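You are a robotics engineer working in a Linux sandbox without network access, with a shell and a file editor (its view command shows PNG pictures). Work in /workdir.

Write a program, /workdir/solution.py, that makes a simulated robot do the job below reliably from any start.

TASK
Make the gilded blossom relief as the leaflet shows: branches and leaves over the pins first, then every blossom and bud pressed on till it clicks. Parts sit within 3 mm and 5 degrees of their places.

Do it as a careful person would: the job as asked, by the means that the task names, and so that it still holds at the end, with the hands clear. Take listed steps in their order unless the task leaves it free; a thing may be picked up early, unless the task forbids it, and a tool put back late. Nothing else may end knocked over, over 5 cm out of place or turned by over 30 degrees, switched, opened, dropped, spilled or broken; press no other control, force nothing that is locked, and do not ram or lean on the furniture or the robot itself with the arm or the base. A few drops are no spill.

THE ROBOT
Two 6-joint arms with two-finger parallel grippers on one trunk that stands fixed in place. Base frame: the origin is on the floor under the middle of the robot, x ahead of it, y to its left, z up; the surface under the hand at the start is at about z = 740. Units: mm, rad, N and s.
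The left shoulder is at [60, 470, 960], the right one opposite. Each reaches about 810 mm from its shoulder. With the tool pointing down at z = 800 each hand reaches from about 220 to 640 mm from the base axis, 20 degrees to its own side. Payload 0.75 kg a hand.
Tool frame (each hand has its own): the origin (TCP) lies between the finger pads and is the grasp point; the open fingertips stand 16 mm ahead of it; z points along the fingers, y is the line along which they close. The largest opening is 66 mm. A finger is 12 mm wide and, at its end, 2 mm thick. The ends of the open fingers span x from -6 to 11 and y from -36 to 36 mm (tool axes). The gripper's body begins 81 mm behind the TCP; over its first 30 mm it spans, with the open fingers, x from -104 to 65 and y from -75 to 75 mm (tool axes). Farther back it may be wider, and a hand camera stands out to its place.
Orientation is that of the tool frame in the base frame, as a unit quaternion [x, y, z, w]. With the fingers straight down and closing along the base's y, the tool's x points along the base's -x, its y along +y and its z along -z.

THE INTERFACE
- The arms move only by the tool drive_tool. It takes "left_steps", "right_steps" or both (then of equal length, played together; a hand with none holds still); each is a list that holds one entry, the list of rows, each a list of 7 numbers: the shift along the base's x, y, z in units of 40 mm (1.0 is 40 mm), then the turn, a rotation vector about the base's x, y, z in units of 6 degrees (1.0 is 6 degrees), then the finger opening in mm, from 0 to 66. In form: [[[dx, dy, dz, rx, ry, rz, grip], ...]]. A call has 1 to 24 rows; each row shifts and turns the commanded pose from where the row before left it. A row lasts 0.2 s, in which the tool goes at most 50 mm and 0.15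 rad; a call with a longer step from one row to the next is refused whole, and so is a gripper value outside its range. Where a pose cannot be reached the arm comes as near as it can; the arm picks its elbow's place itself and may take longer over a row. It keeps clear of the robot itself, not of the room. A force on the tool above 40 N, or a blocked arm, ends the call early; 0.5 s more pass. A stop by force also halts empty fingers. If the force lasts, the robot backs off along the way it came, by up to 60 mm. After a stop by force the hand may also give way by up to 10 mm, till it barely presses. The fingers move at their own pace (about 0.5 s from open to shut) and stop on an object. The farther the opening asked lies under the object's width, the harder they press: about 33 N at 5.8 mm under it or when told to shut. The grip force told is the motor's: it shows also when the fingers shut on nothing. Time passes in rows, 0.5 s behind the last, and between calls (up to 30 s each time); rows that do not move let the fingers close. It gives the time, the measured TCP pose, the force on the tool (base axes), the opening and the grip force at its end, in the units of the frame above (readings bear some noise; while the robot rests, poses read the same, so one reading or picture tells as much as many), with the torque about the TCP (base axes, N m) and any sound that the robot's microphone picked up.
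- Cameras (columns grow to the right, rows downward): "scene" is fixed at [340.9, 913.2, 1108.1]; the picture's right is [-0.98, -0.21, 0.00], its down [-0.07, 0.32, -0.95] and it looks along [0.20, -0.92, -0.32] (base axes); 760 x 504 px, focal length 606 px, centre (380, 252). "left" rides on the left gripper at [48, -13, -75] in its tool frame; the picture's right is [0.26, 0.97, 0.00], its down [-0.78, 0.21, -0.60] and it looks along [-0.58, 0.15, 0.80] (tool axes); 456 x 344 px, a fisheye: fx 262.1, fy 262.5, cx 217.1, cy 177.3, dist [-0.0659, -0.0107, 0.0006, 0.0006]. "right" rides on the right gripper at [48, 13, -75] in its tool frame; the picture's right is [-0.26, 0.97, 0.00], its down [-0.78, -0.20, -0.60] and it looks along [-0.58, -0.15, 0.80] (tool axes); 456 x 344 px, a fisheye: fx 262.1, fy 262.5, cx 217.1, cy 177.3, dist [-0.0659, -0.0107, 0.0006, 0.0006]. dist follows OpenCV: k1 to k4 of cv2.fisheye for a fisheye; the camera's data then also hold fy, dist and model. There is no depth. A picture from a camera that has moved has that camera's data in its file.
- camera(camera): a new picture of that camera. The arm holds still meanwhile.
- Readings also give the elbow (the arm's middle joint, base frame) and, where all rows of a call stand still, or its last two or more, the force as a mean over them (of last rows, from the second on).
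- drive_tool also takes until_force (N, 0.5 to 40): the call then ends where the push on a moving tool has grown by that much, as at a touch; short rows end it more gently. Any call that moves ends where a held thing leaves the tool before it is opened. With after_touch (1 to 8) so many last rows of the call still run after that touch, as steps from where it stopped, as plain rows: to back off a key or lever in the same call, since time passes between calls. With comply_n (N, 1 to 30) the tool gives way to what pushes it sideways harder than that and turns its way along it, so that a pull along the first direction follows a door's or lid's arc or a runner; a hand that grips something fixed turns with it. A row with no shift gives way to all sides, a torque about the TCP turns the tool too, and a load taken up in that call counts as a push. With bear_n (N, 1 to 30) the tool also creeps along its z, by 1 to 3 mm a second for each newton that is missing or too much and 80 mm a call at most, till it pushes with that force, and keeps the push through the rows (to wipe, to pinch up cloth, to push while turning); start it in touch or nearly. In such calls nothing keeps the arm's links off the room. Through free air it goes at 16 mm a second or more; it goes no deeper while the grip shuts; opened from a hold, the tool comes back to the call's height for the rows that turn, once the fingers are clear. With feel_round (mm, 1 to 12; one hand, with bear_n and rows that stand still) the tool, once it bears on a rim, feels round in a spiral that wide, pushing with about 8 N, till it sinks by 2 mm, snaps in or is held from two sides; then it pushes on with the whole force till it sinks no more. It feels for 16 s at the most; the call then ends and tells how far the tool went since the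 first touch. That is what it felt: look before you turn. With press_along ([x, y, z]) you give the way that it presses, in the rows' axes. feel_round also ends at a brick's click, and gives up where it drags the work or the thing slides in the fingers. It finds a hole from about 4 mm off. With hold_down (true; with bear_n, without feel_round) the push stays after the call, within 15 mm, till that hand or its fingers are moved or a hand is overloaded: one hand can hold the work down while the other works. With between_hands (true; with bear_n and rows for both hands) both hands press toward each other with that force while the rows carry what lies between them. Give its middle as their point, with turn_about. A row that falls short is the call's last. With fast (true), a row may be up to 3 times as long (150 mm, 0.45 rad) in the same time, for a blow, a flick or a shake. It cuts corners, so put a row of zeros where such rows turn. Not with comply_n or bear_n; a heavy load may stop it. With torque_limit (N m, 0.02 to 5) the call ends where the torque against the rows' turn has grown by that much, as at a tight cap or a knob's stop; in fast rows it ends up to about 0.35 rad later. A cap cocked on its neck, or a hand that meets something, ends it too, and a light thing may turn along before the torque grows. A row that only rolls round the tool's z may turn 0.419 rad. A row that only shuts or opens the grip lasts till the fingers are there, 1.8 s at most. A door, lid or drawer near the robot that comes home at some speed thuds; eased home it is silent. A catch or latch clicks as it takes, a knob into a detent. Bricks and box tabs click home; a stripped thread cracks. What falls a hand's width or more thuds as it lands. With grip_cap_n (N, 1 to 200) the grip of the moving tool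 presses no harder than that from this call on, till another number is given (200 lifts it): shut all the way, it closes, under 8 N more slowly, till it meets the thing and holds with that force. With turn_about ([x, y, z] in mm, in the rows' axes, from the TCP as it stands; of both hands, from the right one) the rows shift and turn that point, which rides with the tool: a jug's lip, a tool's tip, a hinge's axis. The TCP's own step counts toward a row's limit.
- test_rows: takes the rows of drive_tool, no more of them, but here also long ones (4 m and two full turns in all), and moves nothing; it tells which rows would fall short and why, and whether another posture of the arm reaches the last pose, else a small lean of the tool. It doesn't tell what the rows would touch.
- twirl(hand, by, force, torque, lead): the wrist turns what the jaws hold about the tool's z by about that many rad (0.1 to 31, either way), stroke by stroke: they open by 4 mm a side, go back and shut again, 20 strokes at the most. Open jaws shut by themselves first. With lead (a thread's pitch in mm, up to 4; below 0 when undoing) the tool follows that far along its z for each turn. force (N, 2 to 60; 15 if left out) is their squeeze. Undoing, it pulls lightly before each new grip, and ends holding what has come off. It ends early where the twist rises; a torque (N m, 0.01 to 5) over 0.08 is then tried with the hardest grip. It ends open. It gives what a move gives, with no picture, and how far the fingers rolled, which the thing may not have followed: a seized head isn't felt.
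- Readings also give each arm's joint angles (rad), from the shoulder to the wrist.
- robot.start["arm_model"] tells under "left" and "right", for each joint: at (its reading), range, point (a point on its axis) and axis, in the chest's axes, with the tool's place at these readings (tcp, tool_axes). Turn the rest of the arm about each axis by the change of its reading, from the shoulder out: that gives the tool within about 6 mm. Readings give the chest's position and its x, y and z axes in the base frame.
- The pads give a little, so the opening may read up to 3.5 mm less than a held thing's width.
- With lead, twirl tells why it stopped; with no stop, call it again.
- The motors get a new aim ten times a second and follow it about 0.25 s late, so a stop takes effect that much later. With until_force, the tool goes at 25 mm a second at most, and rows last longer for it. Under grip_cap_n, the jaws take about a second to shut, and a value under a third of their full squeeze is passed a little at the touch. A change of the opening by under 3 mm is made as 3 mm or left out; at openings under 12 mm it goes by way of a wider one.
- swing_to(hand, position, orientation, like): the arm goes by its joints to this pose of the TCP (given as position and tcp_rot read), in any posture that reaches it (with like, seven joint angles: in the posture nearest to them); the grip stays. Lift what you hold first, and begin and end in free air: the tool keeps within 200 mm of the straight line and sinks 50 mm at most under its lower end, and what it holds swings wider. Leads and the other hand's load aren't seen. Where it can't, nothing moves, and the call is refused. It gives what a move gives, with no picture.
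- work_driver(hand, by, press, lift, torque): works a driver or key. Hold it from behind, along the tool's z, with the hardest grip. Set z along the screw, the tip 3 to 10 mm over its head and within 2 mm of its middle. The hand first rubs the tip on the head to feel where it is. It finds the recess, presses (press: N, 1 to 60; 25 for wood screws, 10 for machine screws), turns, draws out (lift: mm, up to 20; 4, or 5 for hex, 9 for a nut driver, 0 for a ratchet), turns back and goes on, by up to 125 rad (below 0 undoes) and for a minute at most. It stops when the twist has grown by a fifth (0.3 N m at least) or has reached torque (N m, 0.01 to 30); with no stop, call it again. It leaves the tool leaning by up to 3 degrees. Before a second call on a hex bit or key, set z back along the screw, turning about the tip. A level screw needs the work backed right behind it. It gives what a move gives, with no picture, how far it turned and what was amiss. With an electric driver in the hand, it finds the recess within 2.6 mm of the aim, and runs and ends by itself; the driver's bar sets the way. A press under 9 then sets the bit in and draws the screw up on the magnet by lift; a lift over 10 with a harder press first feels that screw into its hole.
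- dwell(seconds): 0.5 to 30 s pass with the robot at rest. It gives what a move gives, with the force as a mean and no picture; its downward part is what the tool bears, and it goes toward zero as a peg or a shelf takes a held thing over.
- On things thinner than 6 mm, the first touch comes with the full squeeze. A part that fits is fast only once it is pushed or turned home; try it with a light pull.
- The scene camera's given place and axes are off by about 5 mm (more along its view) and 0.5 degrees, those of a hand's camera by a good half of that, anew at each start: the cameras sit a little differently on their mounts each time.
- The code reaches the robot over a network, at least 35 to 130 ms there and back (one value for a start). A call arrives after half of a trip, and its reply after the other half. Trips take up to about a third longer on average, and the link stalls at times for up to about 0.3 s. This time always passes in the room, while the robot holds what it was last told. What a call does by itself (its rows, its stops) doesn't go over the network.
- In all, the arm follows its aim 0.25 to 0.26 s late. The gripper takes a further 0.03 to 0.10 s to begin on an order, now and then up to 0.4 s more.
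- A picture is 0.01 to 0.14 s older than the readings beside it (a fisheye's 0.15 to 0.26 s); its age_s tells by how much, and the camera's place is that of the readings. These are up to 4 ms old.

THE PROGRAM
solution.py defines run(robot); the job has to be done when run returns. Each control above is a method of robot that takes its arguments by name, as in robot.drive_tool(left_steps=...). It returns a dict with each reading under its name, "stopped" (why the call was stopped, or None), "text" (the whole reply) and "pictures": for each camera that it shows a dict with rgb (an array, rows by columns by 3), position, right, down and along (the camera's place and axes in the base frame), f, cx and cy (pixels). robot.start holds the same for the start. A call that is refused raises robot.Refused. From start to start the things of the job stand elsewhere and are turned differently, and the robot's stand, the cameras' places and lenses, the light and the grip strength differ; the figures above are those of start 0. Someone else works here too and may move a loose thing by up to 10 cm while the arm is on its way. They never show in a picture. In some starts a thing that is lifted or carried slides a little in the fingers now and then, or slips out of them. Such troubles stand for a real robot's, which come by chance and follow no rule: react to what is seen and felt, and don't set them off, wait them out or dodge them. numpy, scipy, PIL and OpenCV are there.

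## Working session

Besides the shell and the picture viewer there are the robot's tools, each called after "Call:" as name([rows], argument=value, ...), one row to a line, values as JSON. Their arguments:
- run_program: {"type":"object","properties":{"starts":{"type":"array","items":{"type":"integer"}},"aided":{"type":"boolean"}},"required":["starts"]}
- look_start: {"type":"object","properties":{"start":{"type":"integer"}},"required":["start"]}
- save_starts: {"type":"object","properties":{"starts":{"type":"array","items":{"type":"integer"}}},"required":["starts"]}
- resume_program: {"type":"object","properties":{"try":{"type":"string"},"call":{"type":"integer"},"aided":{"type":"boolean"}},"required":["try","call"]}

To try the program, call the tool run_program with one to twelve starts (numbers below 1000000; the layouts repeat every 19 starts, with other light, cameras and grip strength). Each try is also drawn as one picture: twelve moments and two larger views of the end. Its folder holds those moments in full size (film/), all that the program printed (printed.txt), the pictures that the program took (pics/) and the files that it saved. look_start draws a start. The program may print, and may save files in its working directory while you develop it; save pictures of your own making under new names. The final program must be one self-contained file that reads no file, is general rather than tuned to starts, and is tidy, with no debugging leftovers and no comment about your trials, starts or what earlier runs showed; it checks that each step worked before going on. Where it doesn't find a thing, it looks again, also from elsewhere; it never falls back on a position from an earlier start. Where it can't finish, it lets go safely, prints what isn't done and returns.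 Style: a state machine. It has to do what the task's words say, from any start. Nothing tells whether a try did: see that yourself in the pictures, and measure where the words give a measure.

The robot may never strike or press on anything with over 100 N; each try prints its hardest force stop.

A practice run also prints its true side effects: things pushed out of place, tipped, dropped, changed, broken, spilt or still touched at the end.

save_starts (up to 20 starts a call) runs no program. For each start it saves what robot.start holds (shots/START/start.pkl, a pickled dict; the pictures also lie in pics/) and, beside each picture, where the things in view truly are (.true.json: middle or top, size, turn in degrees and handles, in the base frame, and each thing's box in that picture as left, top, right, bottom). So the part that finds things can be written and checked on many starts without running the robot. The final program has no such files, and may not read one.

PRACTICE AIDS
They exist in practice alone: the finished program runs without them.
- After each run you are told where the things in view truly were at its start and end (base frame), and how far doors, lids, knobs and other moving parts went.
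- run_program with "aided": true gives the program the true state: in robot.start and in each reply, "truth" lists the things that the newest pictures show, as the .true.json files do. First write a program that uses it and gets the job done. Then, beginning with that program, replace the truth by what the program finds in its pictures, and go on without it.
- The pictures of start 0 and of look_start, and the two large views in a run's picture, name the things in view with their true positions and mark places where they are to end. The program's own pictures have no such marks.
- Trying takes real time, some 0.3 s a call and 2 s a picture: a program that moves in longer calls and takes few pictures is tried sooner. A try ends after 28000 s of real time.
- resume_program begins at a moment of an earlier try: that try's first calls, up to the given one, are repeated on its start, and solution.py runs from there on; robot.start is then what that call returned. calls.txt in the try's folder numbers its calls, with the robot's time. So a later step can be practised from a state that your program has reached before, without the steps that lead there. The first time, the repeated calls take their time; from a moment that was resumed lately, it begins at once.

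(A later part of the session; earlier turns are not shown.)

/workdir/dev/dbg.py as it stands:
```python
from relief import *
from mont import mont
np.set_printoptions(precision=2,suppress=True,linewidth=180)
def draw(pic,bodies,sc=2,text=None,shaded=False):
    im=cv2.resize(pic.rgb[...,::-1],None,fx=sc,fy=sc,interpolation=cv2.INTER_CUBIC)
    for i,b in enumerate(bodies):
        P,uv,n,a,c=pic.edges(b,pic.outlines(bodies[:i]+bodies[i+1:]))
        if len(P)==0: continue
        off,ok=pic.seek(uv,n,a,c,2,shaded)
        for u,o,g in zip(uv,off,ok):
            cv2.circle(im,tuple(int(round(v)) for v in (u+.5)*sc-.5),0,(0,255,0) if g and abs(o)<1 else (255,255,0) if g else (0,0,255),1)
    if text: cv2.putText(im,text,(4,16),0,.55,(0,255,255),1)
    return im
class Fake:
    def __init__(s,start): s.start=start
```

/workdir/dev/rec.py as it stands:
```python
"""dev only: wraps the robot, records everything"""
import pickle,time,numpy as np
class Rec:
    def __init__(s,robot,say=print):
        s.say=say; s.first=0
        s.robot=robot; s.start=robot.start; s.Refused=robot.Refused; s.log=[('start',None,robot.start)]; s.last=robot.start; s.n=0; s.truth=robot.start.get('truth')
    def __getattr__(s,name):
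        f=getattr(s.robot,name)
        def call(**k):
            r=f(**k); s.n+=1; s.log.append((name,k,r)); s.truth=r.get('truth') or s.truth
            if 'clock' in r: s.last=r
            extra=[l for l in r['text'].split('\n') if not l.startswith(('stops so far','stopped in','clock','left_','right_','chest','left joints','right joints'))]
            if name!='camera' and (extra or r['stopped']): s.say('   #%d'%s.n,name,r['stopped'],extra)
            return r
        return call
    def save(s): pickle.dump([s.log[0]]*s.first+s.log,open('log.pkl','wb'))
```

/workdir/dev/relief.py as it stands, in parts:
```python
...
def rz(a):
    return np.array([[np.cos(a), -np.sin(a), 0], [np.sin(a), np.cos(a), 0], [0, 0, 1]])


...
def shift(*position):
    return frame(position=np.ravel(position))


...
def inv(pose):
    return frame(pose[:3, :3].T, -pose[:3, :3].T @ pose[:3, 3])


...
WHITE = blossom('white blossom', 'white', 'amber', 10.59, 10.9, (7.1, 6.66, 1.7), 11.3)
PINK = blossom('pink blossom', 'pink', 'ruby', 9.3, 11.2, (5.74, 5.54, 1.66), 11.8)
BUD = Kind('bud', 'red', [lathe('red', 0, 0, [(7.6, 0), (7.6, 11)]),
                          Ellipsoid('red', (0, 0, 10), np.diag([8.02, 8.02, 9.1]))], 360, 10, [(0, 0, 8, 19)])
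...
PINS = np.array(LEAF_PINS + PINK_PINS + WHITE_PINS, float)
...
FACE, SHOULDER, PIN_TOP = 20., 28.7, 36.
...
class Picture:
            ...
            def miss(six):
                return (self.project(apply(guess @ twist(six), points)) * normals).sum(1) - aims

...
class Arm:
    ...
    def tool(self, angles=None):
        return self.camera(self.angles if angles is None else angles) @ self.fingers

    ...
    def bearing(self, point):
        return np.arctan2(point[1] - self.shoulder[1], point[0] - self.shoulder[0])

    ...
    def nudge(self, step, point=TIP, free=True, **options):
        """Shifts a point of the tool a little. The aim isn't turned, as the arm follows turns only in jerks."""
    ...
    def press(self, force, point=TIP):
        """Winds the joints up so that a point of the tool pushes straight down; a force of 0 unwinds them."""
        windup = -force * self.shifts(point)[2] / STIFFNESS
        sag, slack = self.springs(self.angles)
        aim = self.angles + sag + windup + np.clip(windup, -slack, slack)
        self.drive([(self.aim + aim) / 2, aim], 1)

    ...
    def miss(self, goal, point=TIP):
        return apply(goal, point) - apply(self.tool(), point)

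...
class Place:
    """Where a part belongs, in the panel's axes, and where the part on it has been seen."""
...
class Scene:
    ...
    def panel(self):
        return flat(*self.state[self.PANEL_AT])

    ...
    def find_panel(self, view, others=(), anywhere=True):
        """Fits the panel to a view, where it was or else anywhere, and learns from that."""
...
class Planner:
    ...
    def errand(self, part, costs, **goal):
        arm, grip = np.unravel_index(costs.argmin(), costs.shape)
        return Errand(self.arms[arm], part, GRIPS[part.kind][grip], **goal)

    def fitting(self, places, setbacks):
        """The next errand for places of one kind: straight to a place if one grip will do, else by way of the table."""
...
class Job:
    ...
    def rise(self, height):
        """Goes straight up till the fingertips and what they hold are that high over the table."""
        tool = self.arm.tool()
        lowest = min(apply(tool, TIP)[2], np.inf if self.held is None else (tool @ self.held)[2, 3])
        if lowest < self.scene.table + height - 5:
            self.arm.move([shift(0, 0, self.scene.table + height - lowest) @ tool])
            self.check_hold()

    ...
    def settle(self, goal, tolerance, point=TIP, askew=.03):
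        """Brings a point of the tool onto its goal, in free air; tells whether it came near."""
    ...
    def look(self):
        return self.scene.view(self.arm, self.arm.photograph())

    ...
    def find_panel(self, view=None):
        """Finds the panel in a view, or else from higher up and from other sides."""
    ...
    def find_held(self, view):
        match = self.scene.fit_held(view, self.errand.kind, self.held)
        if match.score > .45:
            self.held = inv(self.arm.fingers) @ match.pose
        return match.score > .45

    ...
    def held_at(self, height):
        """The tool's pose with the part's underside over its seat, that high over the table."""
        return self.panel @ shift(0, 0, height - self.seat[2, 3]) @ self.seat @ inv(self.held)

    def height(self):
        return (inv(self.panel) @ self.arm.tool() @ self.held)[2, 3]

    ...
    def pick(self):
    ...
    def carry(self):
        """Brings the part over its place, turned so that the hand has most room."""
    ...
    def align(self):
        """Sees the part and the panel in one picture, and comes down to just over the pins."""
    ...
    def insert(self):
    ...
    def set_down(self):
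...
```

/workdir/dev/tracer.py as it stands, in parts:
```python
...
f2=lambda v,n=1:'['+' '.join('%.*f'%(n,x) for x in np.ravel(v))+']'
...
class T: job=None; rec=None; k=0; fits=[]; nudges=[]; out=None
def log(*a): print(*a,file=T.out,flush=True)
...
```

```bash
cd /workdir; grep -vE "parts|refit True|^(PLAN_PULL|CHOOSE|CARRY)" runs/020_start3/trace.txt | tail -n +18 | cut -c1-420
```

```text
PICK #50 t84 sb0 right white blossom [342 -87 739] tilt 0 -> [510 -500]
    shut 32.2
SET_DOWN #60 t94 sb0
  v19 held 0.95 175 w32.2 [0.4 0.1 0.1 0.1 -0.3 0.5] sd [0.45 0.43 0.20 0.22 0.09 0.27]
PICK #74 t111 sb0 right pink blossom [372 -175 739] tilt 0 -> [510 -350]
    shut 27.4
SET_DOWN #85 t123 sb0
  v23 held 0.77 127 w27.4 [-0.6 -2.1 0.2 0.5 0.7 -0.5] sd [0.72 0.58 0.31 0.29 0.15 0.36]
SLIDE #98 t137 sb0 right [ 25. -55.] [-110 2 0] from [550.3 -7.6 739.1 -90.9] expect [443.6 -15.1] -100 tilt 25
  v25 panel True 0.99 411 [549.8 -7.4 738.9 -90.8] [-0.1 0.1 0.2 -0.8 -1.0 -0.1] 
    shut 6.7
    [12 9 -4]w7 [14 4 -4]w7 [13 5 -5]w7 [11 4 -5]w7 [11 4 -6]w7 [11 6 -7]w7 [9 7 -9]w7 [8 4 -9]w7 [2 -0 -10]w7
  v26 panel True 0.98 390 [438.8 -11.6 739.0 -99.0] [-0.0 -0.1 2.2 -1.8 -0.6 -0.3] 
PICK #119 t162 sb0 right pink blossom [431 -224 739] tilt 0 -> [460 -275]
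    shut 27.4
SET_DOWN #128 t171 sb0
   #130 drive_tool stopped in row 4 (right hand): the held thing left the tool; the commanded pose is now the measured one []
RECOVER #130 t174 sb0
SLIDE #133 t177 sb1 left [ 25. -55.] [-75 -28 0] from [438.4 -12.6 739.3 -99.0] expect [362.8 -39.3] -97 tilt 18
  v30 panel True 0.99 362 [438.2 -12.1 739.4 -99.0] [-0.0 -0.0 0.0 -0.5 -0.5 0.3] 
    shut 6.7
    [3 1 -4]w7 [6 -3 -6]w7 [10 -6 -6]w7 [8 -6 -8]w7 [8 -3 -5]w7 [10 -8 -8]w7 [1 5 -8]w7
  v31 panel True 0.99 362 [355.5 -40.2 739.4 -98.5] [-0.0 0.1 -0.7 -0.1 -0.3 -0.4] 
PICK #156 t207 sb1 left thick branch [481 257 739] tilt 0 -> thick branch at (-75, -52)
    shut 12.3
ALIGN #167 t221 sb1
  v34 held 0.94 310 w12.3 [0.8 -0.3 -0.7 0.3 -0.5 -0.4] sd [0.32 0.30 0.06 0.03 0.03 0.12]
  v35 held 0.95 312 w12.3 [0.0 -0.0 -0.0 0.0 0.0 -0.0] sd [0.30 0.29 0.06 0.04 0.03 0.12]
INSERT #173 t226 sb1
    [0.3 -0.3 41.9] [-0.0 -0.4 38.3] [0.2 -0.5 35.1]F2 [-0.5 -0.2 30.7]F2 [0.2 0.4 27.1]F2 [0.6 0.3 23.7]F3 [-0.1 0.5 19.7]F4
CHECK #183 t237 sb1
  v36 check thick branch at (-75, -52) True 0.97 321 [0.4 -0.1 0.6 -0.4 0.4 -0.3]
PICK #186 t239 sb0 left long branch [633 328 739] tilt 25 -> long branch at (48, 29)
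    shut 10.1
ALIGN #197 t256 sb0
  v39 held 0.78 202 w10.1 [0.5 0.1 -0.2 0.3 -0.4 0.1] sd [0.34 0.34 0.08 0.08 0.09 0.12]
  v40 held 0.81 208 w10.1 [-0.1 -0.3 -0.1 0.5 0.6 -0.6] sd [0.31 0.34 0.08 0.11 0.12 0.14]
INSERT #202 t260 sb0
    settle failed [-0.1 -1.6 3.3] False [-4.2 8.3 1.7]
    [0.8 1.8 43.1] [0.7 -0.0 43.3] [1.7 -0.3 41.6] [1.5 -0.2 41.1] [-1.0 0.7 38.1] [-1.4 0.9 35.7] [-0.1 1.1 31.8]F2 [1.6 0.3 31.2]F2 [-0.2 0.1 28.1]F2 [-0.1 1.0 25.3]F2 [-0.0 1.1 20.4]F2
CHECK #216 t275 sb0
  v41 check long branch at (48, 29) True 0.94 399 [-0.1 -0.6 0.5 -0.3 1.1 -0.3]
PICK #219 t278 sb0 left forked branch [508 474 740] tilt 10 -> forked branch at (-82, 25)
    shut 9.8
ALIGN #230 t294 sb0
  v44 held 0.88 215 w9.8 [0.5 -0.1 -0.6 -0.9 1.2 0.3] sd [0.21 0.46 0.07 0.07 0.10 0.18]
  v45 held 0.89 217 w9.8 [0.1 0.4 0.0 -0.0 -0.0 -0.0] sd [0.21 0.47 0.06 0.07 0.10 0.18]
INSERT #236 t299 sb0
    [-0.0 1.1 40.6] [-0.3 1.4 38.6] [-1.2 -0.5 36.5] [-0.0 -0.3 38.8] [-0.5 -0.3 35.8]F1 [-0.2 0.5 33.2]F1 [0.1 0.6 31.1]F2 [2.0 0.4 30.3]F2 [-0.1 -0.0 27.7]F2 [0.0 -0.1 25.2]F2 [-0.3 0.2 23.1]F2 [0.1 0.1 19.9]F4
CHECK #251 t315 sb0
  v46 check forked branch at (-82, 25) True 0.98 434 [-0.0 0.1 0.2 -0.1 0.4 -0.5]
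PICK #254 t317 sb0 left bent branch [399 297 740] tilt 18 -> bent branch at (58, -52)
    shut 9.8
ALIGN #269 t338 sb0
  v49 held 0.93 314 w9.8 [-0.3 0.3 0.2 1.9 2.9 0.4] sd [0.23 0.08 0.04 0.04 0.04 0.08]
  v50 held 0.85 294 w9.8 [-0.5 -0.2 0.1 0.1 -0.0 0.0] sd [0.24 0.08 0.04 0.05 0.04 0.08]
INSERT #277 t345 sb0
    [-1.1 1.0 38.5] [0.0 -0.0 38.9] [-0.3 -0.7 35.6]F1 [0.6 -0.5 33.7]F2 [-0.1 -0.3 31.6]F2 [0.3 -0.6 29.2]F7 [1.3 -0.4 29.2]F10 [2.1 -0.1 28.9]F15
ALIGN #287 t356 sb1
  v51 held 0.86 299 w9.8 [-2.4 1.7 -0.0 -0.2 -0.2 0.1] sd [0.23 0.08 0.04 0.04 0.04 0.08]
  v52 held 0.86 291 w9.8 [0.1 -0.0 -0.0 0.0 0.0 -0.1] sd [0.23 0.08 0.04 0.05 0.04 0.08]
INSERT #293 t360 sb1
    [0.1 -1.0 43.1] [1.2 0.3 41.3] [-0.2 0.4 38.5] [-0.2 0.6 36.3]F1 [-0.8 0.5 33.8]F2 [-1.5 0.5 30.2]F2 [0.3 -0.2 29.1]F4 [0.7 0.2 28.0]F8 [1.2 0.1 27.0]F14
   #304 drive_tool None ['the left tool went since the first touch: [-1.1, 2.6, 0.1]']
    felt [-0.4 1.2 21.3] False
    [0.0 1.0 21.1]F11
CHECK #308 t394 sb1
  v53 panel True 0.74 717 [353.8 -39.6 739.6 -98.1] [0.1 0.1 -0.3 -0.7 -0.3 -0.2] 
  v53 check bent branch at (58, -52) True 0.95 364 [-0.3 -1.5 -0.2 0.0 0.9 -1.4]
INSPECT #311 t397 sb0
PICK #317 t404 sb0 left leaf rosette [638 196 739] tilt 25 -> leaf rosette at (-20, 60)
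    shut 35.6
ALIGN #328 t420 sb0
  v58 held 0.77 171 w35.6 [-1.0 -0.1 0.0 -0.6 1.1 1.4] sd [0.23 0.26 0.17 0.08 0.24 0.19]
  v59 held 0.75 165 w35.6 [0.1 0.4 0.0 -0.1 0.1 0.2] sd [0.23 0.27 0.17 0.08 0.24 0.19]
INSERT #335 t425 sb0
    [-0.7 0.4 41.5] [-1.3 0.1 40.0] [0.5 0.3 38.6] [-0.6 0.1 38.1] [0.3 0.1 39.0] [1.0 0.3 37.9]F2 [1.1 0.0 36.1]F2 [0.6 -0.0 33.0]F3 [0.1 0.3 29.1]F5 [1.1 0.3 29.1]F12 [1.6 0.4 28.5]F12
ALIGN #348 t439 sb1
  v60 held 0.76 150 w35.3 [5.4 0.8 1.9 -0.2 0.9 0.4] sd [0.22 0.27 0.20 0.07 0.27 0.21]
  v61 held 0.76 149 w35.3 [0.0 -0.1 0.0 -0.0 0.1 0.0] sd [0.21 0.26 0.19 0.08 0.26 0.17]
INSERT #353 t442 sb1
    [1.6 0.1 42.4] [-1.0 0.5 37.9] [-2.5 0.2 36.9] [0.6 0.1 41.2] [2.3 0.3 42.0]F3 [0.6 0.5 39.4]F2 [0.2 0.2 38.2]F2 [-0.4 -1.3 34.2]F3 [-1.1 -0.1 30.8]F2 [0.8 -0.5 29.5]F2 [1.5 -0.3 29.2]F8 [1.8 0.1 28.6]F8
   #367 drive_tool stopped in row 2 (left hand): it sank and bears again, or is held from two sides; the commanded pose is now the measured one ['the left tool went since the first touch: [-2.2, 1.5, -7.3]']
    felt [2.0 -0.8 21.3] False
    [1.7 -0.8 21.5]F-3 [1.2 -0.8 21.7]F-4 [1.1 -0.7 21.9]F-2
CHECK #373 t469 sb1
  v62 panel True 0.72 541 [355.2 -38.9 739.6 -98.6] [0.0 -0.1 0.2 0.8 -0.3 0.4] 
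  v62 check leaf rosette at (-20, 60) False 0.93 184 [-0.4 -0.5 11.9 -0.6 -0.1 -0.3]
  v63 check leaf rosette at (-20, 60) False 0.94 158 [-0.1 -0.6 11.8 -0.7 -0.1 -0.1]
REOPEN #379 t475 sb2
PICK #379 t475 sb2 right leaf rosette [417 -27 759] tilt 10 -> leaf rosette at (85, 0)
    shut 35.6
ALIGN #395 t501 sb2
  v66 held 0.78 191 w35.3 [0.8 -0.5 -0.4 0.3 -0.1 0.3] sd [0.34 0.33 0.17 0.12 0.18 0.24]
  v67 held 0.78 190 w35.3 [-0.3 0.2 -0.3 -0.1 -0.2 0.2] sd [0.33 0.31 0.15 0.11 0.18 0.24]
INSERT #400 t504 sb2
    [0.6 0.0 42.2] [0.3 0.5 39.2] [-1.1 1.2 36.0]F3 [-1.1 0.5 32.6]F1 [-0.4 0.0 29.6]F3 [0.9 -0.1 29.5]F10 [2.2 0.4 27.6]F8 [-0.3 0.2 22.1]F3 [-0.3 0.3 21.8]F5 [-0.2 0.0 21.0]F8
CHECK #413 t519 sb2
  v68 check leaf rosette at (85, 0) False 0.93 197 [-0.4 0.1 -12.4 1.2 -0.1 0.3]
  v69 check leaf rosette at (85, 0) False 0.93 169 [-0.2 -0.0 -12.4 0.9 -0.7 1.0]
REOPEN #419 t525 sb3
PICK #419 t525 sb3 right leaf rosette [340 -123 761] tilt 0 -> leaf rosette at (-40, -87)
    shut 33.3
ALIGN #430 t549 sb3
  v72 held 0.77 203 w33.3 [0.2 -0.3 -2.5 1.7 -0.9 0.1] sd [0.42 0.40 0.16 0.07 0.14 0.23]
  v73 held 0.83 225 w33.3 [-0.4 -0.6 -0.1 0.1 -0.1 0.1] sd [0.36 0.35 0.14 0.07 0.12 0.20]
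INSERT #436 t553 sb3
    [-0.2 0.3 42.1] [-0.6 0.4 38.7] [-0.6 0.4 38.8] [-0.2 0.3 38.9] [0.2 0.3 36.2]F0 [-1.5 0.3 31.2]F0 [1.8 0.4 31.2]F1 [1.9 0.6 30.7]F2
ALIGN #447 t565 sb4
  v74 held 0.80 213 w33.3 [0.4 0.3 0.1 -0.1 0.1 -0.1] sd [0.38 0.37 0.15 0.08 0.12 0.21]
INSERT #449 t566 sb4
    [0.1 0.5 39.5] [-0.6 0.4 38.5] [0.7 -0.3 39.8] [-1.0 -0.7 37.1] [-0.7 -0.6 34.7]F2 [-0.3 -0.7 30.6]F2 [0.6 0.0 28.1]F2 [0.9 0.2 28.0]F10 [1.1 0.2 28.0]F10
   #461 drive_tool stopped in row 2 (right hand): it sank and bears again, or is held from two sides; the commanded pose is now the measured one ['the right tool went since the first touch: [-2.3, -3.7, -8.2]']
    felt [-2.8 1.1 19.9] False
CHECK #464 t590 sb4
  v75 check leaf rosette at (-40, -87) True 0.94 196 [-0.5 -0.4 1.0 0.6 -0.1 1.3]
PICK #467 t592 sb0 left leaf rosette [680 297 739] tilt 25 -> leaf rosette at (-20, 60)
    shut 33.0
ALIGN #480 t614 sb0
  v78 held 0.80 177 w33.0 [-0.2 0.3 1.0 1.9 3.5 2.0] sd [0.29 0.24 0.17 0.23 0.18 0.24]
  v79 held 0.78 172 w33.0 [0.0 0.1 -0.1 0.1 -0.1 -0.1] sd [0.28 0.23 0.18 0.20 0.20 0.22]
INSERT #488 t621 sb0
    [0.4 -0.3 42.2] [0.2 -0.8 39.3] [0.0 -0.2 39.0] [0.3 0.3 37.2]F2 [-0.5 0.8 34.0]F2 [-1.2 0.7 30.0]F2 [0.7 0.7 29.4]F4 [0.8 0.5 29.4]F12
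ALIGN #498 t632 sb1
  v80 held 0.76 169 w33.0 [0.0 -0.0 -0.0 0.1 -0.1 -0.0] sd [0.28 0.23 0.18 0.20 0.20 0.22]
INSERT #500 t633 sb1
    [1.9 0.6 45.4] [-1.4 -0.9 40.5] [-1.9 -0.9 40.3] [0.1 0.2 38.3] [-0.3 0.3 34.7]F2 [-0.2 0.2 32.7]F3 [0.2 0.2 28.8]F4 [1.7 -0.4 29.0]F11 [1.7 -0.4 29.0]F11
   #512 drive_tool None ['the left tool went since the first touch: [-0.9, 5.6, -0.2]']
    felt [-1.7 2.0 28.7] False
ALIGN #514 t665 sb2
  v81 held 0.78 166 w33.0 [0.6 0.6 0.1 -0.1 0.1 0.1] sd [0.28 0.24 0.18 0.21 0.22 0.24]
  v81 panel True 0.89 632 [356.7 -34.3 739.9 -97.4] [0.1 -0.1 1.1 -5.3 2.9 0.4] 
INSERT #516 t666 sb2
    settle failed [-8.9 -6.2 0.3] False [0.7 -1.2 -0.9]
    [-0.8 -1.2 39.7] [-0.6 1.1 38.6] [-0.5 1.1 38.4] [-0.4 1.0 38.3] [0.4 0.6 35.6]F3 [2.7 -0.9 35.5]F6 [2.7 -0.9 35.4]F6
ALIGN #529 t680 sb3
  v82 held 0.78 152 w33.0 [0.4 -0.3 -0.1 -0.0 0.1 0.1] sd [0.31 0.24 0.18 0.21 0.22 0.23]
INSERT #531 t681 sb3
    [1.2 1.7 43.2] [0.5 1.6 43.0] [0.1 -1.4 42.9] [1.3 -0.7 40.8] [0.2 0.4 39.5] [-0.0 0.8 36.6]F3 [-0.9 0.8 32.3]F2 [-1.7 -0.2 27.7]F3 [-1.7 -0.3 23.4]F3 [-0.3 -0.2 19.8]F3
CHECK #545 t696 sb3
  v83 check leaf rosette at (-20, 60) True 0.92 197 [0.3 -0.3 -0.5 0.1 -0.2 0.2]
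PICK #548 t698 sb0 left leaf rosette [733 219 739] tilt 44 -> [285 200]
    shut 35.3
SET_DOWN #560 t712 sb0
  v86 held 0.82 141 w35.3 [-1.2 -0.1 0.7 0.3 0.2 -0.2] sd [0.23 0.23 0.27 0.08 0.42 0.17]
PICK #574 t732 sb0 left leaf rosette [286 200 740] tilt 25 -> leaf rosette at (85, 0)
    shut 35.3
ALIGN #586 t750 sb0
  v90 held 0.78 171 w35.3 [-0.5 -0.9 -0.3 0.4 1.7 0.8] sd [0.26 0.25 0.17 0.25 0.08 0.20]
  v91 held 0.76 166 w35.3 [0.3 0.3 0.1 -0.3 0.2 0.3] sd [0.24 0.25 0.17 0.24 0.07 0.19]
INSERT #591 t753 sb0
    [1.3 0.1 44.1] [-0.3 -0.0 41.6] [-0.4 -0.2 37.7] [-1.4 0.1 36.3] [-0.3 0.4 39.4] [0.3 -0.3 37.4]F1 [1.4 -0.7 36.6]F2 [-0.2 -0.5 33.3]F2 [-0.0 0.3 31.9]F2 [-0.8 0.2 28.7]F4 [0.2 -0.0 26.0]F1 [0.3 -0.1 25.2]F2 [0.5 0.0 23.0]F2 [0.6 0.2 20.3]F2
CHECK #608 t772 sb0
  v92 check leaf rosette at (85, 0) True 0.93 195 [-0.4 -0.6 0.0 0.7 0.5 -0.1]
INSPECT #611 t774 sb0
  v93 check leaf rosette at (85, 0) False 0.00 0 [0.0 -0.0 0.0 0.0 0.0 0.0]
PICK #617 t780 sb0 right white blossom [393 -405 739] tilt 0 -> white blossom at (25, -55)
    shut 32.2
ALIGN #631 t803 sb0
  v97 held 0.90 167 w32.2 [0.3 0.7 -0.4 1.4 -0.2 1.1] sd [0.41 0.49 0.21 0.14 0.21 0.29]
  v98 held 0.90 169 w32.2 [-0.2 -0.8 0.3 0.2 -0.3 -0.5] sd [0.41 0.49 0.20 0.13 0.21 0.28]
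INSERT #637 t807 sb0
   #646 drive_tool None ['heard: snap']
    [-1.3 -0.6 39.0] [0.8 -0.4 38.1] [0.8 0.7 39.9] [-0.2 0.8 38.8] [-0.1 0.3 36.3]F3 [-0.2 0.2 32.6]F2 P6[-0.8 0.3 31.7][-1 -3 7] P11[-0.6 0.0 30.5][4 4 14]!
CHECK #650 t822 sb0
  v99 check white blossom at (25, -55) True 0.95 167 [-0.6 0.6 -0.3 0.5 -0.2 1.3]
PICK #653 t824 sb0 right white blossom [531 -275 739] tilt 0 -> white blossom at (75, 50)
    shut 32.2
ALIGN #667 t847 sb0
  v102 held 0.82 148 w32.2 [1.2 0.8 0.1 -0.2 0.8 1.6] sd [0.53 0.42 0.20 0.11 0.28 0.35]
  v103 held 0.84 150 w32.2 [0.2 -0.5 0.1 0.1 0.1 0.2] sd [0.53 0.41 0.20 0.10 0.30 0.35]
INSERT #675 t853 sb0
    [-1.0 0.2 37.9] [0.4 0.3 39.1] [0.2 0.2 36.7]F8 [0.3 0.2 36.7]F14 [0.4 0.2 36.6]F15
ALIGN #683 t862 sb1
  v104 held 0.83 148 w32.2 [0.4 -0.3 -0.1 0.1 0.2 0.1] sd [0.51 0.40 0.20 0.10 0.29 0.34]
INSERT #685 t863 sb1
    [0.8 -0.1 41.7] [-0.5 0.2 38.7] [-0.5 0.3 35.9]F2 [1.8 0.4 36.0]F7 [2.2 0.3 36.0]F12
   #693 drive_tool stopped in row 2 (right hand): it sank and bears again, or is held from two sides; the commanded pose is now the measured one ['the right tool went since the first touch: [1.9, 3.9, -7.2]']
    felt [7.9 0.3 29.0] False
    P6[8.0 0.3 28.9][2 2 4] P11[7.7 0.6 28.9][0 -1 7] P16[7.7 0.7 28.7][7 4 12] P21[7.9 0.8 28.6][6 3 15] P26[8.0 0.8 28.4][9 5 21]
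CHECK #702 t889 sb1
  v105 check white blossom at (75, 50) False 0.05 8 [0.1 0.7 0.8 0.7 0.2 -0.3]
  v106 panel True 0.83 935 [354.1 -33.1 739.3 -98.1] [0.2 -0.0 -0.4 -1.0 1.7 0.2] 
  v106 check white blossom at (75, 50) False 0.10 13 [-0.2 0.4 -0.9 0.6 0.2 0.0]
REOPEN #708 t895 sb2
PICK #708 t895 sb2 right white blossom [510 -500 738] tilt 10 -> white blossom at (-45, -35)
    shut 32.2
ALIGN #719 t914 sb2
  v109 held 0.86 142 w32.2 [1.2 0.8 0.8 0.8 0.2 2.0] sd [0.45 0.39 0.26 0.28 0.29 0.37]
  v110 held 0.89 146 w32.2 [-0.5 -0.7 -0.8 0.3 0.1 -0.2] sd [0.40 0.39 0.22 0.27 0.26 0.35]
INSERT #724 t917 sb2
    [0.1 -0.4 39.4] [-0.1 -0.1 36.6]F2 [1.1 -0.1 36.7]F4 [2.3 -0.1 36.9]F11
ALIGN #731 t925 sb3
  v111 held 0.90 152 w32.2 [-0.5 0.0 0.4 -0.1 -0.1 0.1] sd [0.37 0.37 0.22 0.25 0.25 0.33]
INSERT #733 t926 sb3
    [-1.3 0.3 37.0] [-0.3 0.1 38.3] [0.2 0.1 36.6]F2 [2.2 -0.1 35.9]F9 [2.3 -0.1 35.8]F10
   #741 drive_tool stopped in row 2 (right hand): it sank and bears again, or is held from two sides; the commanded pose is now the measured one ['the right tool went since the first touch: [0.9, 2.3, -6.7]']
    felt [7.9 0.1 29.4] False
    P6[7.7 0.1 29.3][2 4 3] P11[7.7 0.1 29.2][6 8 8] P16[7.3 0.4 29.1][6 7 9] P21[7.4 0.8 29.1][7 11 15] P26[7.6 0.9 29.2][11 15 18]
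CHECK #750 t949 sb3
  v112 check white blossom at (-45, -35) False 0.08 15 [-0.8 -0.1 1.3 -0.0 1.7 1.1]
  v113 check white blossom at (-45, -35) False 0.14 18 [0.3 0.1 0.4 0.0 -0.0 0.6]
REOPEN #756 t956 sb4
PICK #756 t956 sb4 left white blossom [328 23 772] tilt 18 -> white blossom at (-75, 55)
  v114 refit False 0.18 26 [0.0 0.0 0.0 0.0 0.0 0.0]
PICK #764 t972 sb5 right white blossom [683 -353 739] tilt 25 -> white blossom at (-45, -35)
    shut 32.2
ALIGN #778 t997 sb5
  v118 held 0.88 155 w32.2 [0.0 0.2 -0.3 0.9 0.0 -0.2] sd [0.28 0.23 0.26 0.30 0.16 0.23]
  v119 held 0.91 161 w32.2 [-0.1 0.1 -0.1 -0.2 0.0 0.1] sd [0.26 0.23 0.25 0.30 0.15 0.22]
INSERT #784 t1001 sb5
    [-1.1 -0.6 40.9] [0.1 0.3 38.7] [0.1 0.6 36.5]F2 [1.5 1.3 35.7]F4 [3.0 1.6 35.5]F9
ALIGN #791 t1009 sb6
  v120 held 0.89 161 w32.2 [0.1 0.4 0.2 -0.1 0.1 0.1] sd [0.26 0.23 0.25 0.31 0.15 0.23]
INSERT #793 t1010 sb6
    [0.4 2.2 42.6] [0.8 -1.5 43.0] [0.3 -0.7 42.3] [-1.0 0.6 37.2] [-0.8 0.7 37.4] [0.5 0.1 39.6] [-0.5 0.3 38.0] [0.3 0.0 35.4]F1 [-0.0 -0.3 33.8]F7 [-0.1 -0.4 33.4]F12 [-0.1 -0.5 33.4]F10 P6[-0.9 -0.4 32.9][0 2 10] P11[-1.5 -0.9 32.5][6 9 13] P16[-2.7 -1.9 31.5][6 8 17] P21[-3.6 -3.5 30.4][8 13 20] P26[-9.0 -8.4 25.8][9 9 26]
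CHECK #814 t1034 sb6
  v121 panel True 0.67 972 [353.7 -33.4 740.4 -97.8] [0.1 -0.1 0.1 0.4 0.1 0.8] 
  v121 check white blossom at (-45, -35) False 0.07 11 [0.4 -0.1 1.5 0.0 -1.1 0.2]
  v122 check white blossom at (-45, -35) False 0.12 16 [-0.4 -0.0 1.1 -0.3 0.3 0.2]
REOPEN #820 t1042 sb7
PICK #820 t1042 sb7 left white blossom [327 3 767] tilt 0 -> white blossom at (-105, -70)
  v123 refit False 0.17 24 [0.0 0.0 0.0 0.0 0.0 0.0]
PICK #828 t1059 sb8 right white blossom [642 -240 739] tilt 18 -> white blossom at (-45, -35)
    shut 32.2
ALIGN #840 t1082 sb8
  v127 held 0.85 136 w32.2 [0.3 -0.7 0.4 2.5 -0.3 0.9] sd [0.33 0.33 0.25 0.35 0.19 0.31]
  v128 held 0.79 136 w32.2 [-0.2 0.7 -0.1 -0.3 0.1 0.2] sd [0.31 0.33 0.25 0.33 0.18 0.30]
  v128 panel True 0.75 809 [353.8 -33.8 740.7 -97.6] [-0.1 -0.2 0.1 0.5 0.1 0.0] 
INSERT #845 t1085 sb8
    [0.4 -2.6 41.9] [0.4 -2.5 41.8] [1.8 -1.0 41.3] [-0.1 0.3 38.2] [0.9 0.4 37.5]F5 [1.9 0.0 37.0]F9
ALIGN #855 t1096 sb9
  v129 held 0.80 134 w32.2 [0.2 -0.3 0.2 0.4 -0.2 -0.4] sd [0.30 0.38 0.26 0.38 0.20 0.33]
  v129 panel True 0.64 693 [353.4 -34.2 740.7 -97.7] [0.1 0.1 -0.1 -0.1 0.1 0.1] 
INSERT #857 t1097 sb9
    [-2.4 0.8 39.6] [-1.5 0.8 37.9] [-0.6 0.7 38.7] [0.1 1.2 39.2] [0.3 -0.5 39.4] [0.8 -0.8 36.7]F2 [2.7 -1.6 35.9]F7 [3.0 -3.2 35.3]F8
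   #869 drive_tool stopped in row 2 (right hand): it sank and bears again, or is held from two sides; the commanded pose is now the measured one ['the right tool went since the first touch: [8.3, -5.9, -7.4]']
    felt [5.0 -14.2 28.1] False
    P6[4.7 -14.3 28.0][3 3 6] P11[3.0 -14.0 27.8][3 6 10] P16[1.7 -13.8 28.1][6 9 11] P21[-0.6 -13.8 27.9][7 9 15] P26[-2.6 -13.5 27.7][8 11 19]
CHECK #878 t1133 sb9
  v130 panel True 0.60 842 [353.3 -33.2 740.6 -98.0] [0.2 -0.1 -0.2 -0.7 0.5 -0.0] 
  v130 check white blossom at (-45, -35) False 0.11 18 [-0.4 0.2 -0.8 1.1 -0.2 -1.5]
  v131 panel True 0.72 1287 [353.5 -33.8 740.8 -97.7] [0.1 -0.1 0.4 1.1 0.8 -0.4] 
  v131 check white blossom at (-45, -35) False 0.10 13 [0.0 0.6 0.7 1.1 0.4 0.5]
REOPEN #884 t1141 sb10
PICK #884 t1141 sb10 left white blossom [336 8 771] tilt 0 -> white blossom at (-105, -70)
PUT_BACK #889 t1154 sb11
PLAN_PUSH #889 t1154 sb0
SLIDE #889 t1154 sb0 right [  15.  -109.1] [80 -1 0] from [353.5 -33.8 740.8 -97.7] expect [433.5 -34.2] -97 tilt 0
  v133 panel True 0.77 1123 [353.3 -33.8 740.8 -97.6] [0.1 -0.1 0.1 0.4 0.1 -0.3] 
    shut 0.0
    [-5 -6 1]w0 [-9 -8 4]w0 [-6 -5 -0]w0 [-9 -6 1]w0 [-10 -5 4]w0 [-10 -6 1]w0 [-7 -4 -0]w0
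  v134 panel True 0.80 1243 [432.2 -34.4 741.0 -97.0] [0.2 0.1 0.2 -0.2 -1.0 -0.5] 
PLAN_PUSH #911 t1192 sb0
FINISH #911 t1192 sb0
```

View /workdir/runs/020_start3/film.png

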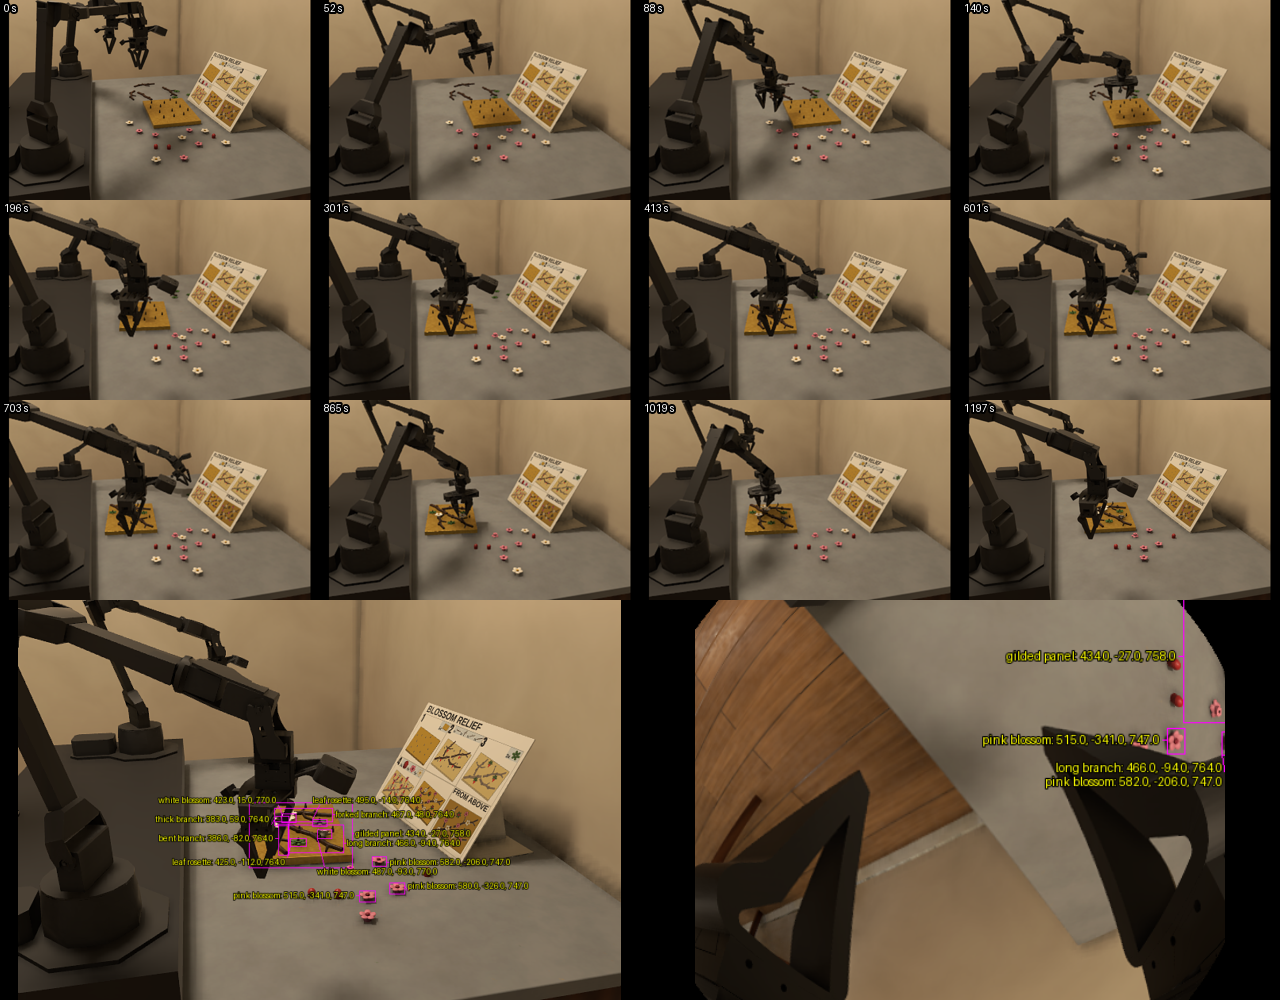

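```bash
cd /workdir; ls runs/020_start3/ck | sort -n | head -20 | tr '\n' ' '; cat > solution.py <<'E'
import sys; sys.path.insert(0,'/workdir/dev')
import tracer
from tracer import *
def off(j):
    e=inv(j.panel)@j.arm.tool()@j.held; d=j.panel[:3,:3]@(e[:3,3]-j.seat[:3,3]); return rz(-j.arm.bearing(j.arm.tool()[:3,3]))@d
def peck(j,ledge,start,across):
    arm,point=j.arm,j.held[:3,3]; out=rz(arm.bearing(arm.tool()[:3,3]))
    at=lambda r,h:shift(out@[r,across,0])@j.held_at(h)
    j.settle(at(start,ledge+3),.5,point); r,down=start,2.5
    for k in range(8):
        before=j.height(); arm.nudge(arm.miss(at(r,before-down),point),point,free=False)
        if j.height()<ledge-3: return True
        if j.height()<ledge+1.5 and before-j.height()<1.3 or r!=start: r,down=max(off(j)[0]+1,r+.3),1.2
        if j.height()<ledge-1.5: r,down=off(j)[0]+1e-3,2
        if r>3: break
    return False
def exp(j):
    res=[]
    for kind,n in ((WHITE,7),(BUD,6),(PINK,6)):
        ps=[p for p in j.scene.places if p.kind is kind]; j.errand=j.planner.fitting(ps,0)
        while j.pick()!=j.carry: j.set_down(); j.errand=j.planner.fitting(ps,0)
        k=0
        for u,v in PINS[np.random.default_rng(n+len(kind.name)).permutation(13)]:
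            j.errand.place=Place(kind,u,v,SHOULDER); j.setbacks=0
            if j.carry()!=j.align or j.align()!=j.insert: continue
            T.state='insert'; j.settle(j.held_at(PIN_TOP+6),1.5,j.held[:3,3],.012)
            for across in (0,.7,-.7,0):
                ok=peck(j,PIN_TOP,-1.3,across); log('   ',*T.trail); T.trail=[]
                o,h=off(j),j.height(); held,panel=j.held,j.panel
                v_=j.look(); j.find_held(v_); j.find_panel(v_); log('RES',kind.name,j.arm.side,u,v,ok,f2(o[:2]),'%.1f'%h,'seen',f2(off(j)[:2]),'%.1f'%j.height())
                res.append(dict(kind=kind.name,ok=ok,call=v_.call,pin=(u,v),seat=j.seat))
                j.arm.press(0); j.rise(PIN_TOP+10); T.trail=[]
                if ok: break
            k+=1
            if k>=n: break
        j.set_down()
    pickle.dump(res,open('res.pkl','wb'))
def run(robot): tracer.run(robot,exp,(20,156))
E
```

```text
50.pkl 74.pkl 98.pkl 119.pkl 130.pkl 133.pkl 156.pkl 173.pkl 183.pkl 186.pkl 202.pkl 216.pkl 219.pkl 236.pkl 251.pkl 254.pkl 277.pkl 293.pkl 308.pkl 311.pkl 
```

Call:
resume_program(try="020_start3", call=156, aided=true)

```text
start 3: the program ran to its end; ended at 666 s after 450 calls; force stops 0; side effects: none; picture: runs/021_start3/film.png
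truly, at the start (base frame, mm): gilded panel middle [549.0, 2.0, 758.0], turned -90.0 degrees; thick branch middle [470.0, 272.0, 744.0], turned -101.0 degrees; long branch middle [631.0, 319.0, 744.0], turned -113.0 degrees; forked branch middle [503.0, 479.0, 744.0], turned -71.0 degrees; bent branch middle [404.0, 299.0, 744.0], turned -102.0 degrees; leaf rosette middle [634.0, 207.0, 744.0], turned -76.0 degrees; leaf rosette middle [729.0, 231.0, 744.0], turned -71.0 degrees; leaf rosette middle [674.0, 308.0, 744.0], turned -75.0 degrees; white blossom middle [341.0, -80.0, 747.0], turned -120.0 degrees; white blossom middle [532.0, -265.0, 747.0], turned -63.0 degrees; white blossom middle [687.0, -340.0, 747.0], turned -60.0 degrees; white blossom middle [396.0, -397.0, 747.0], turned -32.0 degrees; white blossom middle [644.0, -228.0, 747.0], turned 36.0 degrees; pink blossom middle [372.0, -168.0, 747.0], turned 45.0 degrees; pink blossom middle [580.0, -326.0, 747.0], turned 83.0 degrees; pink blossom middle [582.0, -206.0, 747.0], turned 122.0 degrees
truly, at the end (base frame, mm): gilded panel middle [351.0, -38.0, 758.0], turned -97.0 degrees; thick branch middle [470.0, 272.0, 744.0], turned -101.0 degrees; long branch middle [631.0, 319.0, 744.0], turned -113.0 degrees; forked branch middle [503.0, 479.0, 744.0], turned -71.0 degrees; bent branch middle [404.0, 299.0, 744.0], turned -102.0 degrees; leaf rosette middle [634.0, 207.0, 744.0], turned -76.0 degrees; leaf rosette middle [729.0, 231.0, 744.0], turned -71.0 degrees; leaf rosette middle [674.0, 308.0, 744.0], turned -75.0 degrees; white blossom middle [515.0, -491.0, 747.0], turned -178.0 degrees; white blossom middle [532.0, -265.0, 747.0], turned -63.0 degrees; white blossom middle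 [687.0, -340.0, 747.0], turned -60.0 degrees; white blossom middle [491.0, -567.0, 747.0], turned -57.0 degrees; pink blossom middle [515.0, -341.0, 747.0], turned 16.0 degrees; pink blossom middle [580.0, -326.0, 747.0], turned 83.0 degrees; pink blossom middle [582.0, -206.0, 747.0], turned 122.0 degrees; pink blossom middle [516.0, -415.0, 747.0], turned 142.0 degrees
calls 606 views 100 clock 665.8 cpu 10 wall 417
```

```bash
cd /workdir; grep -B3 -E "^RES" runs/021_start3/trace.txt | grep -E "^RES|^    \[" | cut -c1-260; grep -E "^PICK|shut" runs/021_start3/trace.txt
```

```text
    [-1.8 -0.2 37.8] [1.2 -0.1 43.5] [-1.0 -0.3 37.7] [0.3 -0.1 43.0] [-1.6 0.0 37.9] [-1.1 -0.2 40.7] [-1.2 0.1 37.8]F4 [-1.1 0.1 37.8]F6 [-0.5 0.1 37.7]F9 [-0.2 0.1 37.4]F11 [0.3 -0.6 31.9]F4
RES white blossom right -105.0 -70.0 True [0.3 -0.6] 31.9 seen [0.3 -0.7] 31.8
    [-0.3 -0.0 41.1] [-1.9 0.3 37.6] [-1.3 0.1 39.8] [-1.0 0.6 38.9]F1 [-1.0 0.7 36.4]F1 [-1.5 -0.0 33.5]F2 [-1.4 0.1 31.1]F2
RES white blossom right -20.0 60.0 True [-1.4 0.1] 31.1 seen [-1.1 -0.0] 30.4
    [0.1 -0.3 42.5] [-1.8 -0.0 37.7] [-1.4 -0.3 39.5] [0.2 -0.1 38.0]F1 [-0.8 -0.1 35.5]F1 [-0.8 -0.0 33.2]F2 [-0.8 -0.0 31.1]F1
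RES white blossom right 30.0 85.0 True [-0.8 -0.0] 31.1 seen [-1.3 0.0] 30.2
    [-0.4 0.2 42.2] [-1.8 0.6 38.8] [-1.9 0.4 38.0] [-1.8 0.4 38.2] [0.1 0.5 39.7] [-1.7 -0.9 37.0]F1 [-0.9 -0.4 35.6]F2 [-1.4 -0.3 32.5]F3
RES white blossom right 75.0 50.0 True [-1.4 -0.3] 32.5 seen [-1.0 -0.1] 31.4
    [-1.6 -0.7 40.5] [2.0 0.3 42.9] [1.5 0.3 42.9] [0.2 0.2 41.9] [-2.5 0.7 38.6] [-2.6 0.4 37.3] [0.5 0.3 40.2] [-0.7 0.4 39.5] [-1.1 -0.1 36.2]F2 [-0.9 0.2 32.5]F2
RES white blossom right 90.0 -50.0 True [-0.9 0.2] 32.5 seen [-1.1 0.3] 31.9
    [0.2 -1.0 41.7] [-1.9 0.6 38.5] [-2.0 0.6 38.4] [-0.5 0.4 40.0] [-1.6 0.3 38.7] [-1.8 0.3 36.9]F8 [-1.2 0.2 35.7]F3 [-1.1 0.3 32.4]F2
RES white blossom right -40.0 -87.0 True [-1.1 0.3] 32.4 seen [-0.9 -0.0] 31.8
    [-0.7 0.7 41.9] [-1.4 0.5 38.3] [-1.2 0.4 38.4] [-1.7 0.4 38.5] [-1.8 0.4 38.9] [-2.1 0.1 37.5]F2 [-0.8 0.4 35.1]F2 [-1.3 0.3 32.1]F2
RES white blossom right 85.0 0.0 True [-1.3 0.3] 32.1 seen [-1.0 0.3] 31.2
    [0.9 -0.5 40.9] [-0.4 -0.1 39.9] [-0.5 -0.1 39.7] [-2.4 0.1 37.7] [-0.7 0.1 39.7] [-0.8 0.2 37.9]F1 [-2.2 0.1 34.8]F6 [-0.9 0.1 34.8]F7 [0.5 0.1 29.3]F2
RES bud right -40.0 -87.0 True [0.5 0.1] 29.3 seen [1.2 -0.1] 28.5
    [-0.4 0.3 40.9] [-1.2 -0.1 38.9] [-3.4 -0.1 34.0]F3 [-3.5 -0.1 33.7]F2 [-3.1 -0.1 33.5]F6 [-2.4 -0.2 33.3]F7 [-1.4 0.1 33.3]F14 [-1.3 0.2 33.2]F15 [-0.7 0.1 33.1]F15 [-0.1 -0.1 32.9]F18
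RES bud right 30.0 85.0 True [-0.1 -0.1] 32.9 seen [-1.0 -0.6] 34.0
    [1.3 0.9 41.2] [0.9 0.7 42.7] [-1.1 0.8 39.0] [-1.3 0.8 39.0] [-1.4 0.7 39.0] [-1.3 -1.1 39.3] [-1.9 -1.0 36.3]F1 [-1.5 -0.5 34.2]F10 [-1.4 -0.5 34.1]F15 [-1.1 -0.4 34.0]F17 [-0.3 0.3 28.2]F3
RES bud right 90.0 -50.0 True [-0.3 0.3] 28.2 seen [0.6 -0.3] 27.8
    [1.1 0.1 41.6] [-0.5 -0.2 40.0] [-2.7 0.1 37.7] [-2.2 -0.1 38.3] [-1.0 0.1 39.3] [-2.0 0.0 36.1]F1 [-0.7 1.1 34.8]F2 [-0.8 1.1 33.4]F3 [-0.7 1.1 33.2]F9 [-0.7 1.0 33.2]F14 [0.1 0.9 33.4]F15 [0.2 1.0 33.3]F17 [0.4 -0.6 26.5]F10
RES bud right 25.0 -55.0 True [0.4 -0.6] 26.5 seen [0.8 -0.4] 26.7
    [0.3 0.8 41.2] [-1.6 -0.3 38.2] [-1.7 -0.3 38.4] [-1.6 -0.3 38.5] [-0.2 -0.3 36.7]F1 [-0.2 -0.2 35.8]F2 [0.4 0.1 33.6]F1 [1.0 0.3 33.5]F3 [0.9 0.3 33.1]F4 [0.7 0.3 30.4]F1
RES bud right -45.0 -35.0 True [0.7 0.3] 30.4 seen [0.8 0.5] 31.6
    [-0.7 0.3 41.6] [-0.6 0.2 39.8] [-0.4 0.2 39.6] [-1.8 0.3 38.5] [-1.2 0.5 39.1] [-1.5 -0.2 36.3]F1 [-1.9 0.1 35.3]F13 [-0.4 -0.0 35.2]F6 [0.6 -0.2 32.7]F2
RES bud right 20.0 8.0 True [0.6 -0.2] 32.7 seen [0.3 -0.0] 31.6
    [-0.2 0.6 41.7] [0.2 0.4 39.6] [-0.5 0.4 39.3] [-1.4 -0.2 38.6] [-1.7 0.2 35.6]F2 [-1.8 0.5 31.6]F2
RES pink blossom right -40.0 -87.0 True [-1.8 0.5] 31.6 seen [-1.7 0.4] 30.7
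    [1.0 0.2 42.6] [-1.8 0.6 37.9] [-2.1 0.5 38.1] [-1.0 0.5 39.1] [-1.1 0.3 39.2] [-0.5 0.3 37.4]F2 [-1.5 -0.2 33.7]F2 [-1.5 -0.3 31.5]F4
RES pink blossom right 30.0 85.0 True [-1.5 -0.3] 31.5 seen [-1.5 -0.4] 31.1
    [0.2 -0.3 41.0] [-1.8 -0.1 38.3] [-1.7 -0.1 38.7] [-1.1 -0.2 37.6]F2 [-1.4 -0.1 34.4]F1 [-1.4 -0.2 33.2]F2 [-1.5 -0.1 32.8]F4
RES pink blossom right 20.0 8.0 True [-1.5 -0.1] 32.8 seen [-1.3 -0.0] 31.3
    [-0.9 -0.3 40.1] [-0.7 0.4 39.9] [-1.9 -0.1 38.6] [-1.5 -0.1 39.3] [-1.9 0.2 35.7]F0 [-1.8 0.6 32.3]F2
RES pink blossom right 25.0 -55.0 True [-1.8 0.6] 32.3 seen [-1.7 0.4] 31.8
    [0.3 1.5 43.3] [-0.5 -0.1 41.3] [-1.1 0.1 38.7] [-1.5 0.2 34.6]F1 [-1.6 0.3 29.9]F1
RES pink blossom right -20.0 60.0 True [-1.6 0.3] 29.9 seen [-1.0 -0.2] 29.3
    [-1.2 -0.0 38.0] [-0.9 0.3 38.8] [-0.9 0.2 39.2] [-1.5 0.1 36.1]F2 [-1.4 0.3 33.6]F2 [-1.7 0.1 32.0]F5
RES pink blossom right 90.0 -50.0 True [-1.7 0.1] 32.0 seen [-1.4 0.2] 31.4
PICK #156 t207 sb1 right white blossom [393 -405 739] tilt 0 -> white blossom at (25, -55)
    shut 32.2
PICK #321 t380 sb0 right bud [412 -315 739] tilt 0 -> bud at (85, 0)
    shut 14.3
PICK #476 t537 sb0 right pink blossom [491 -415 739] tilt 0 -> pink blossom at (90, -50)
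    shut 27.4
```

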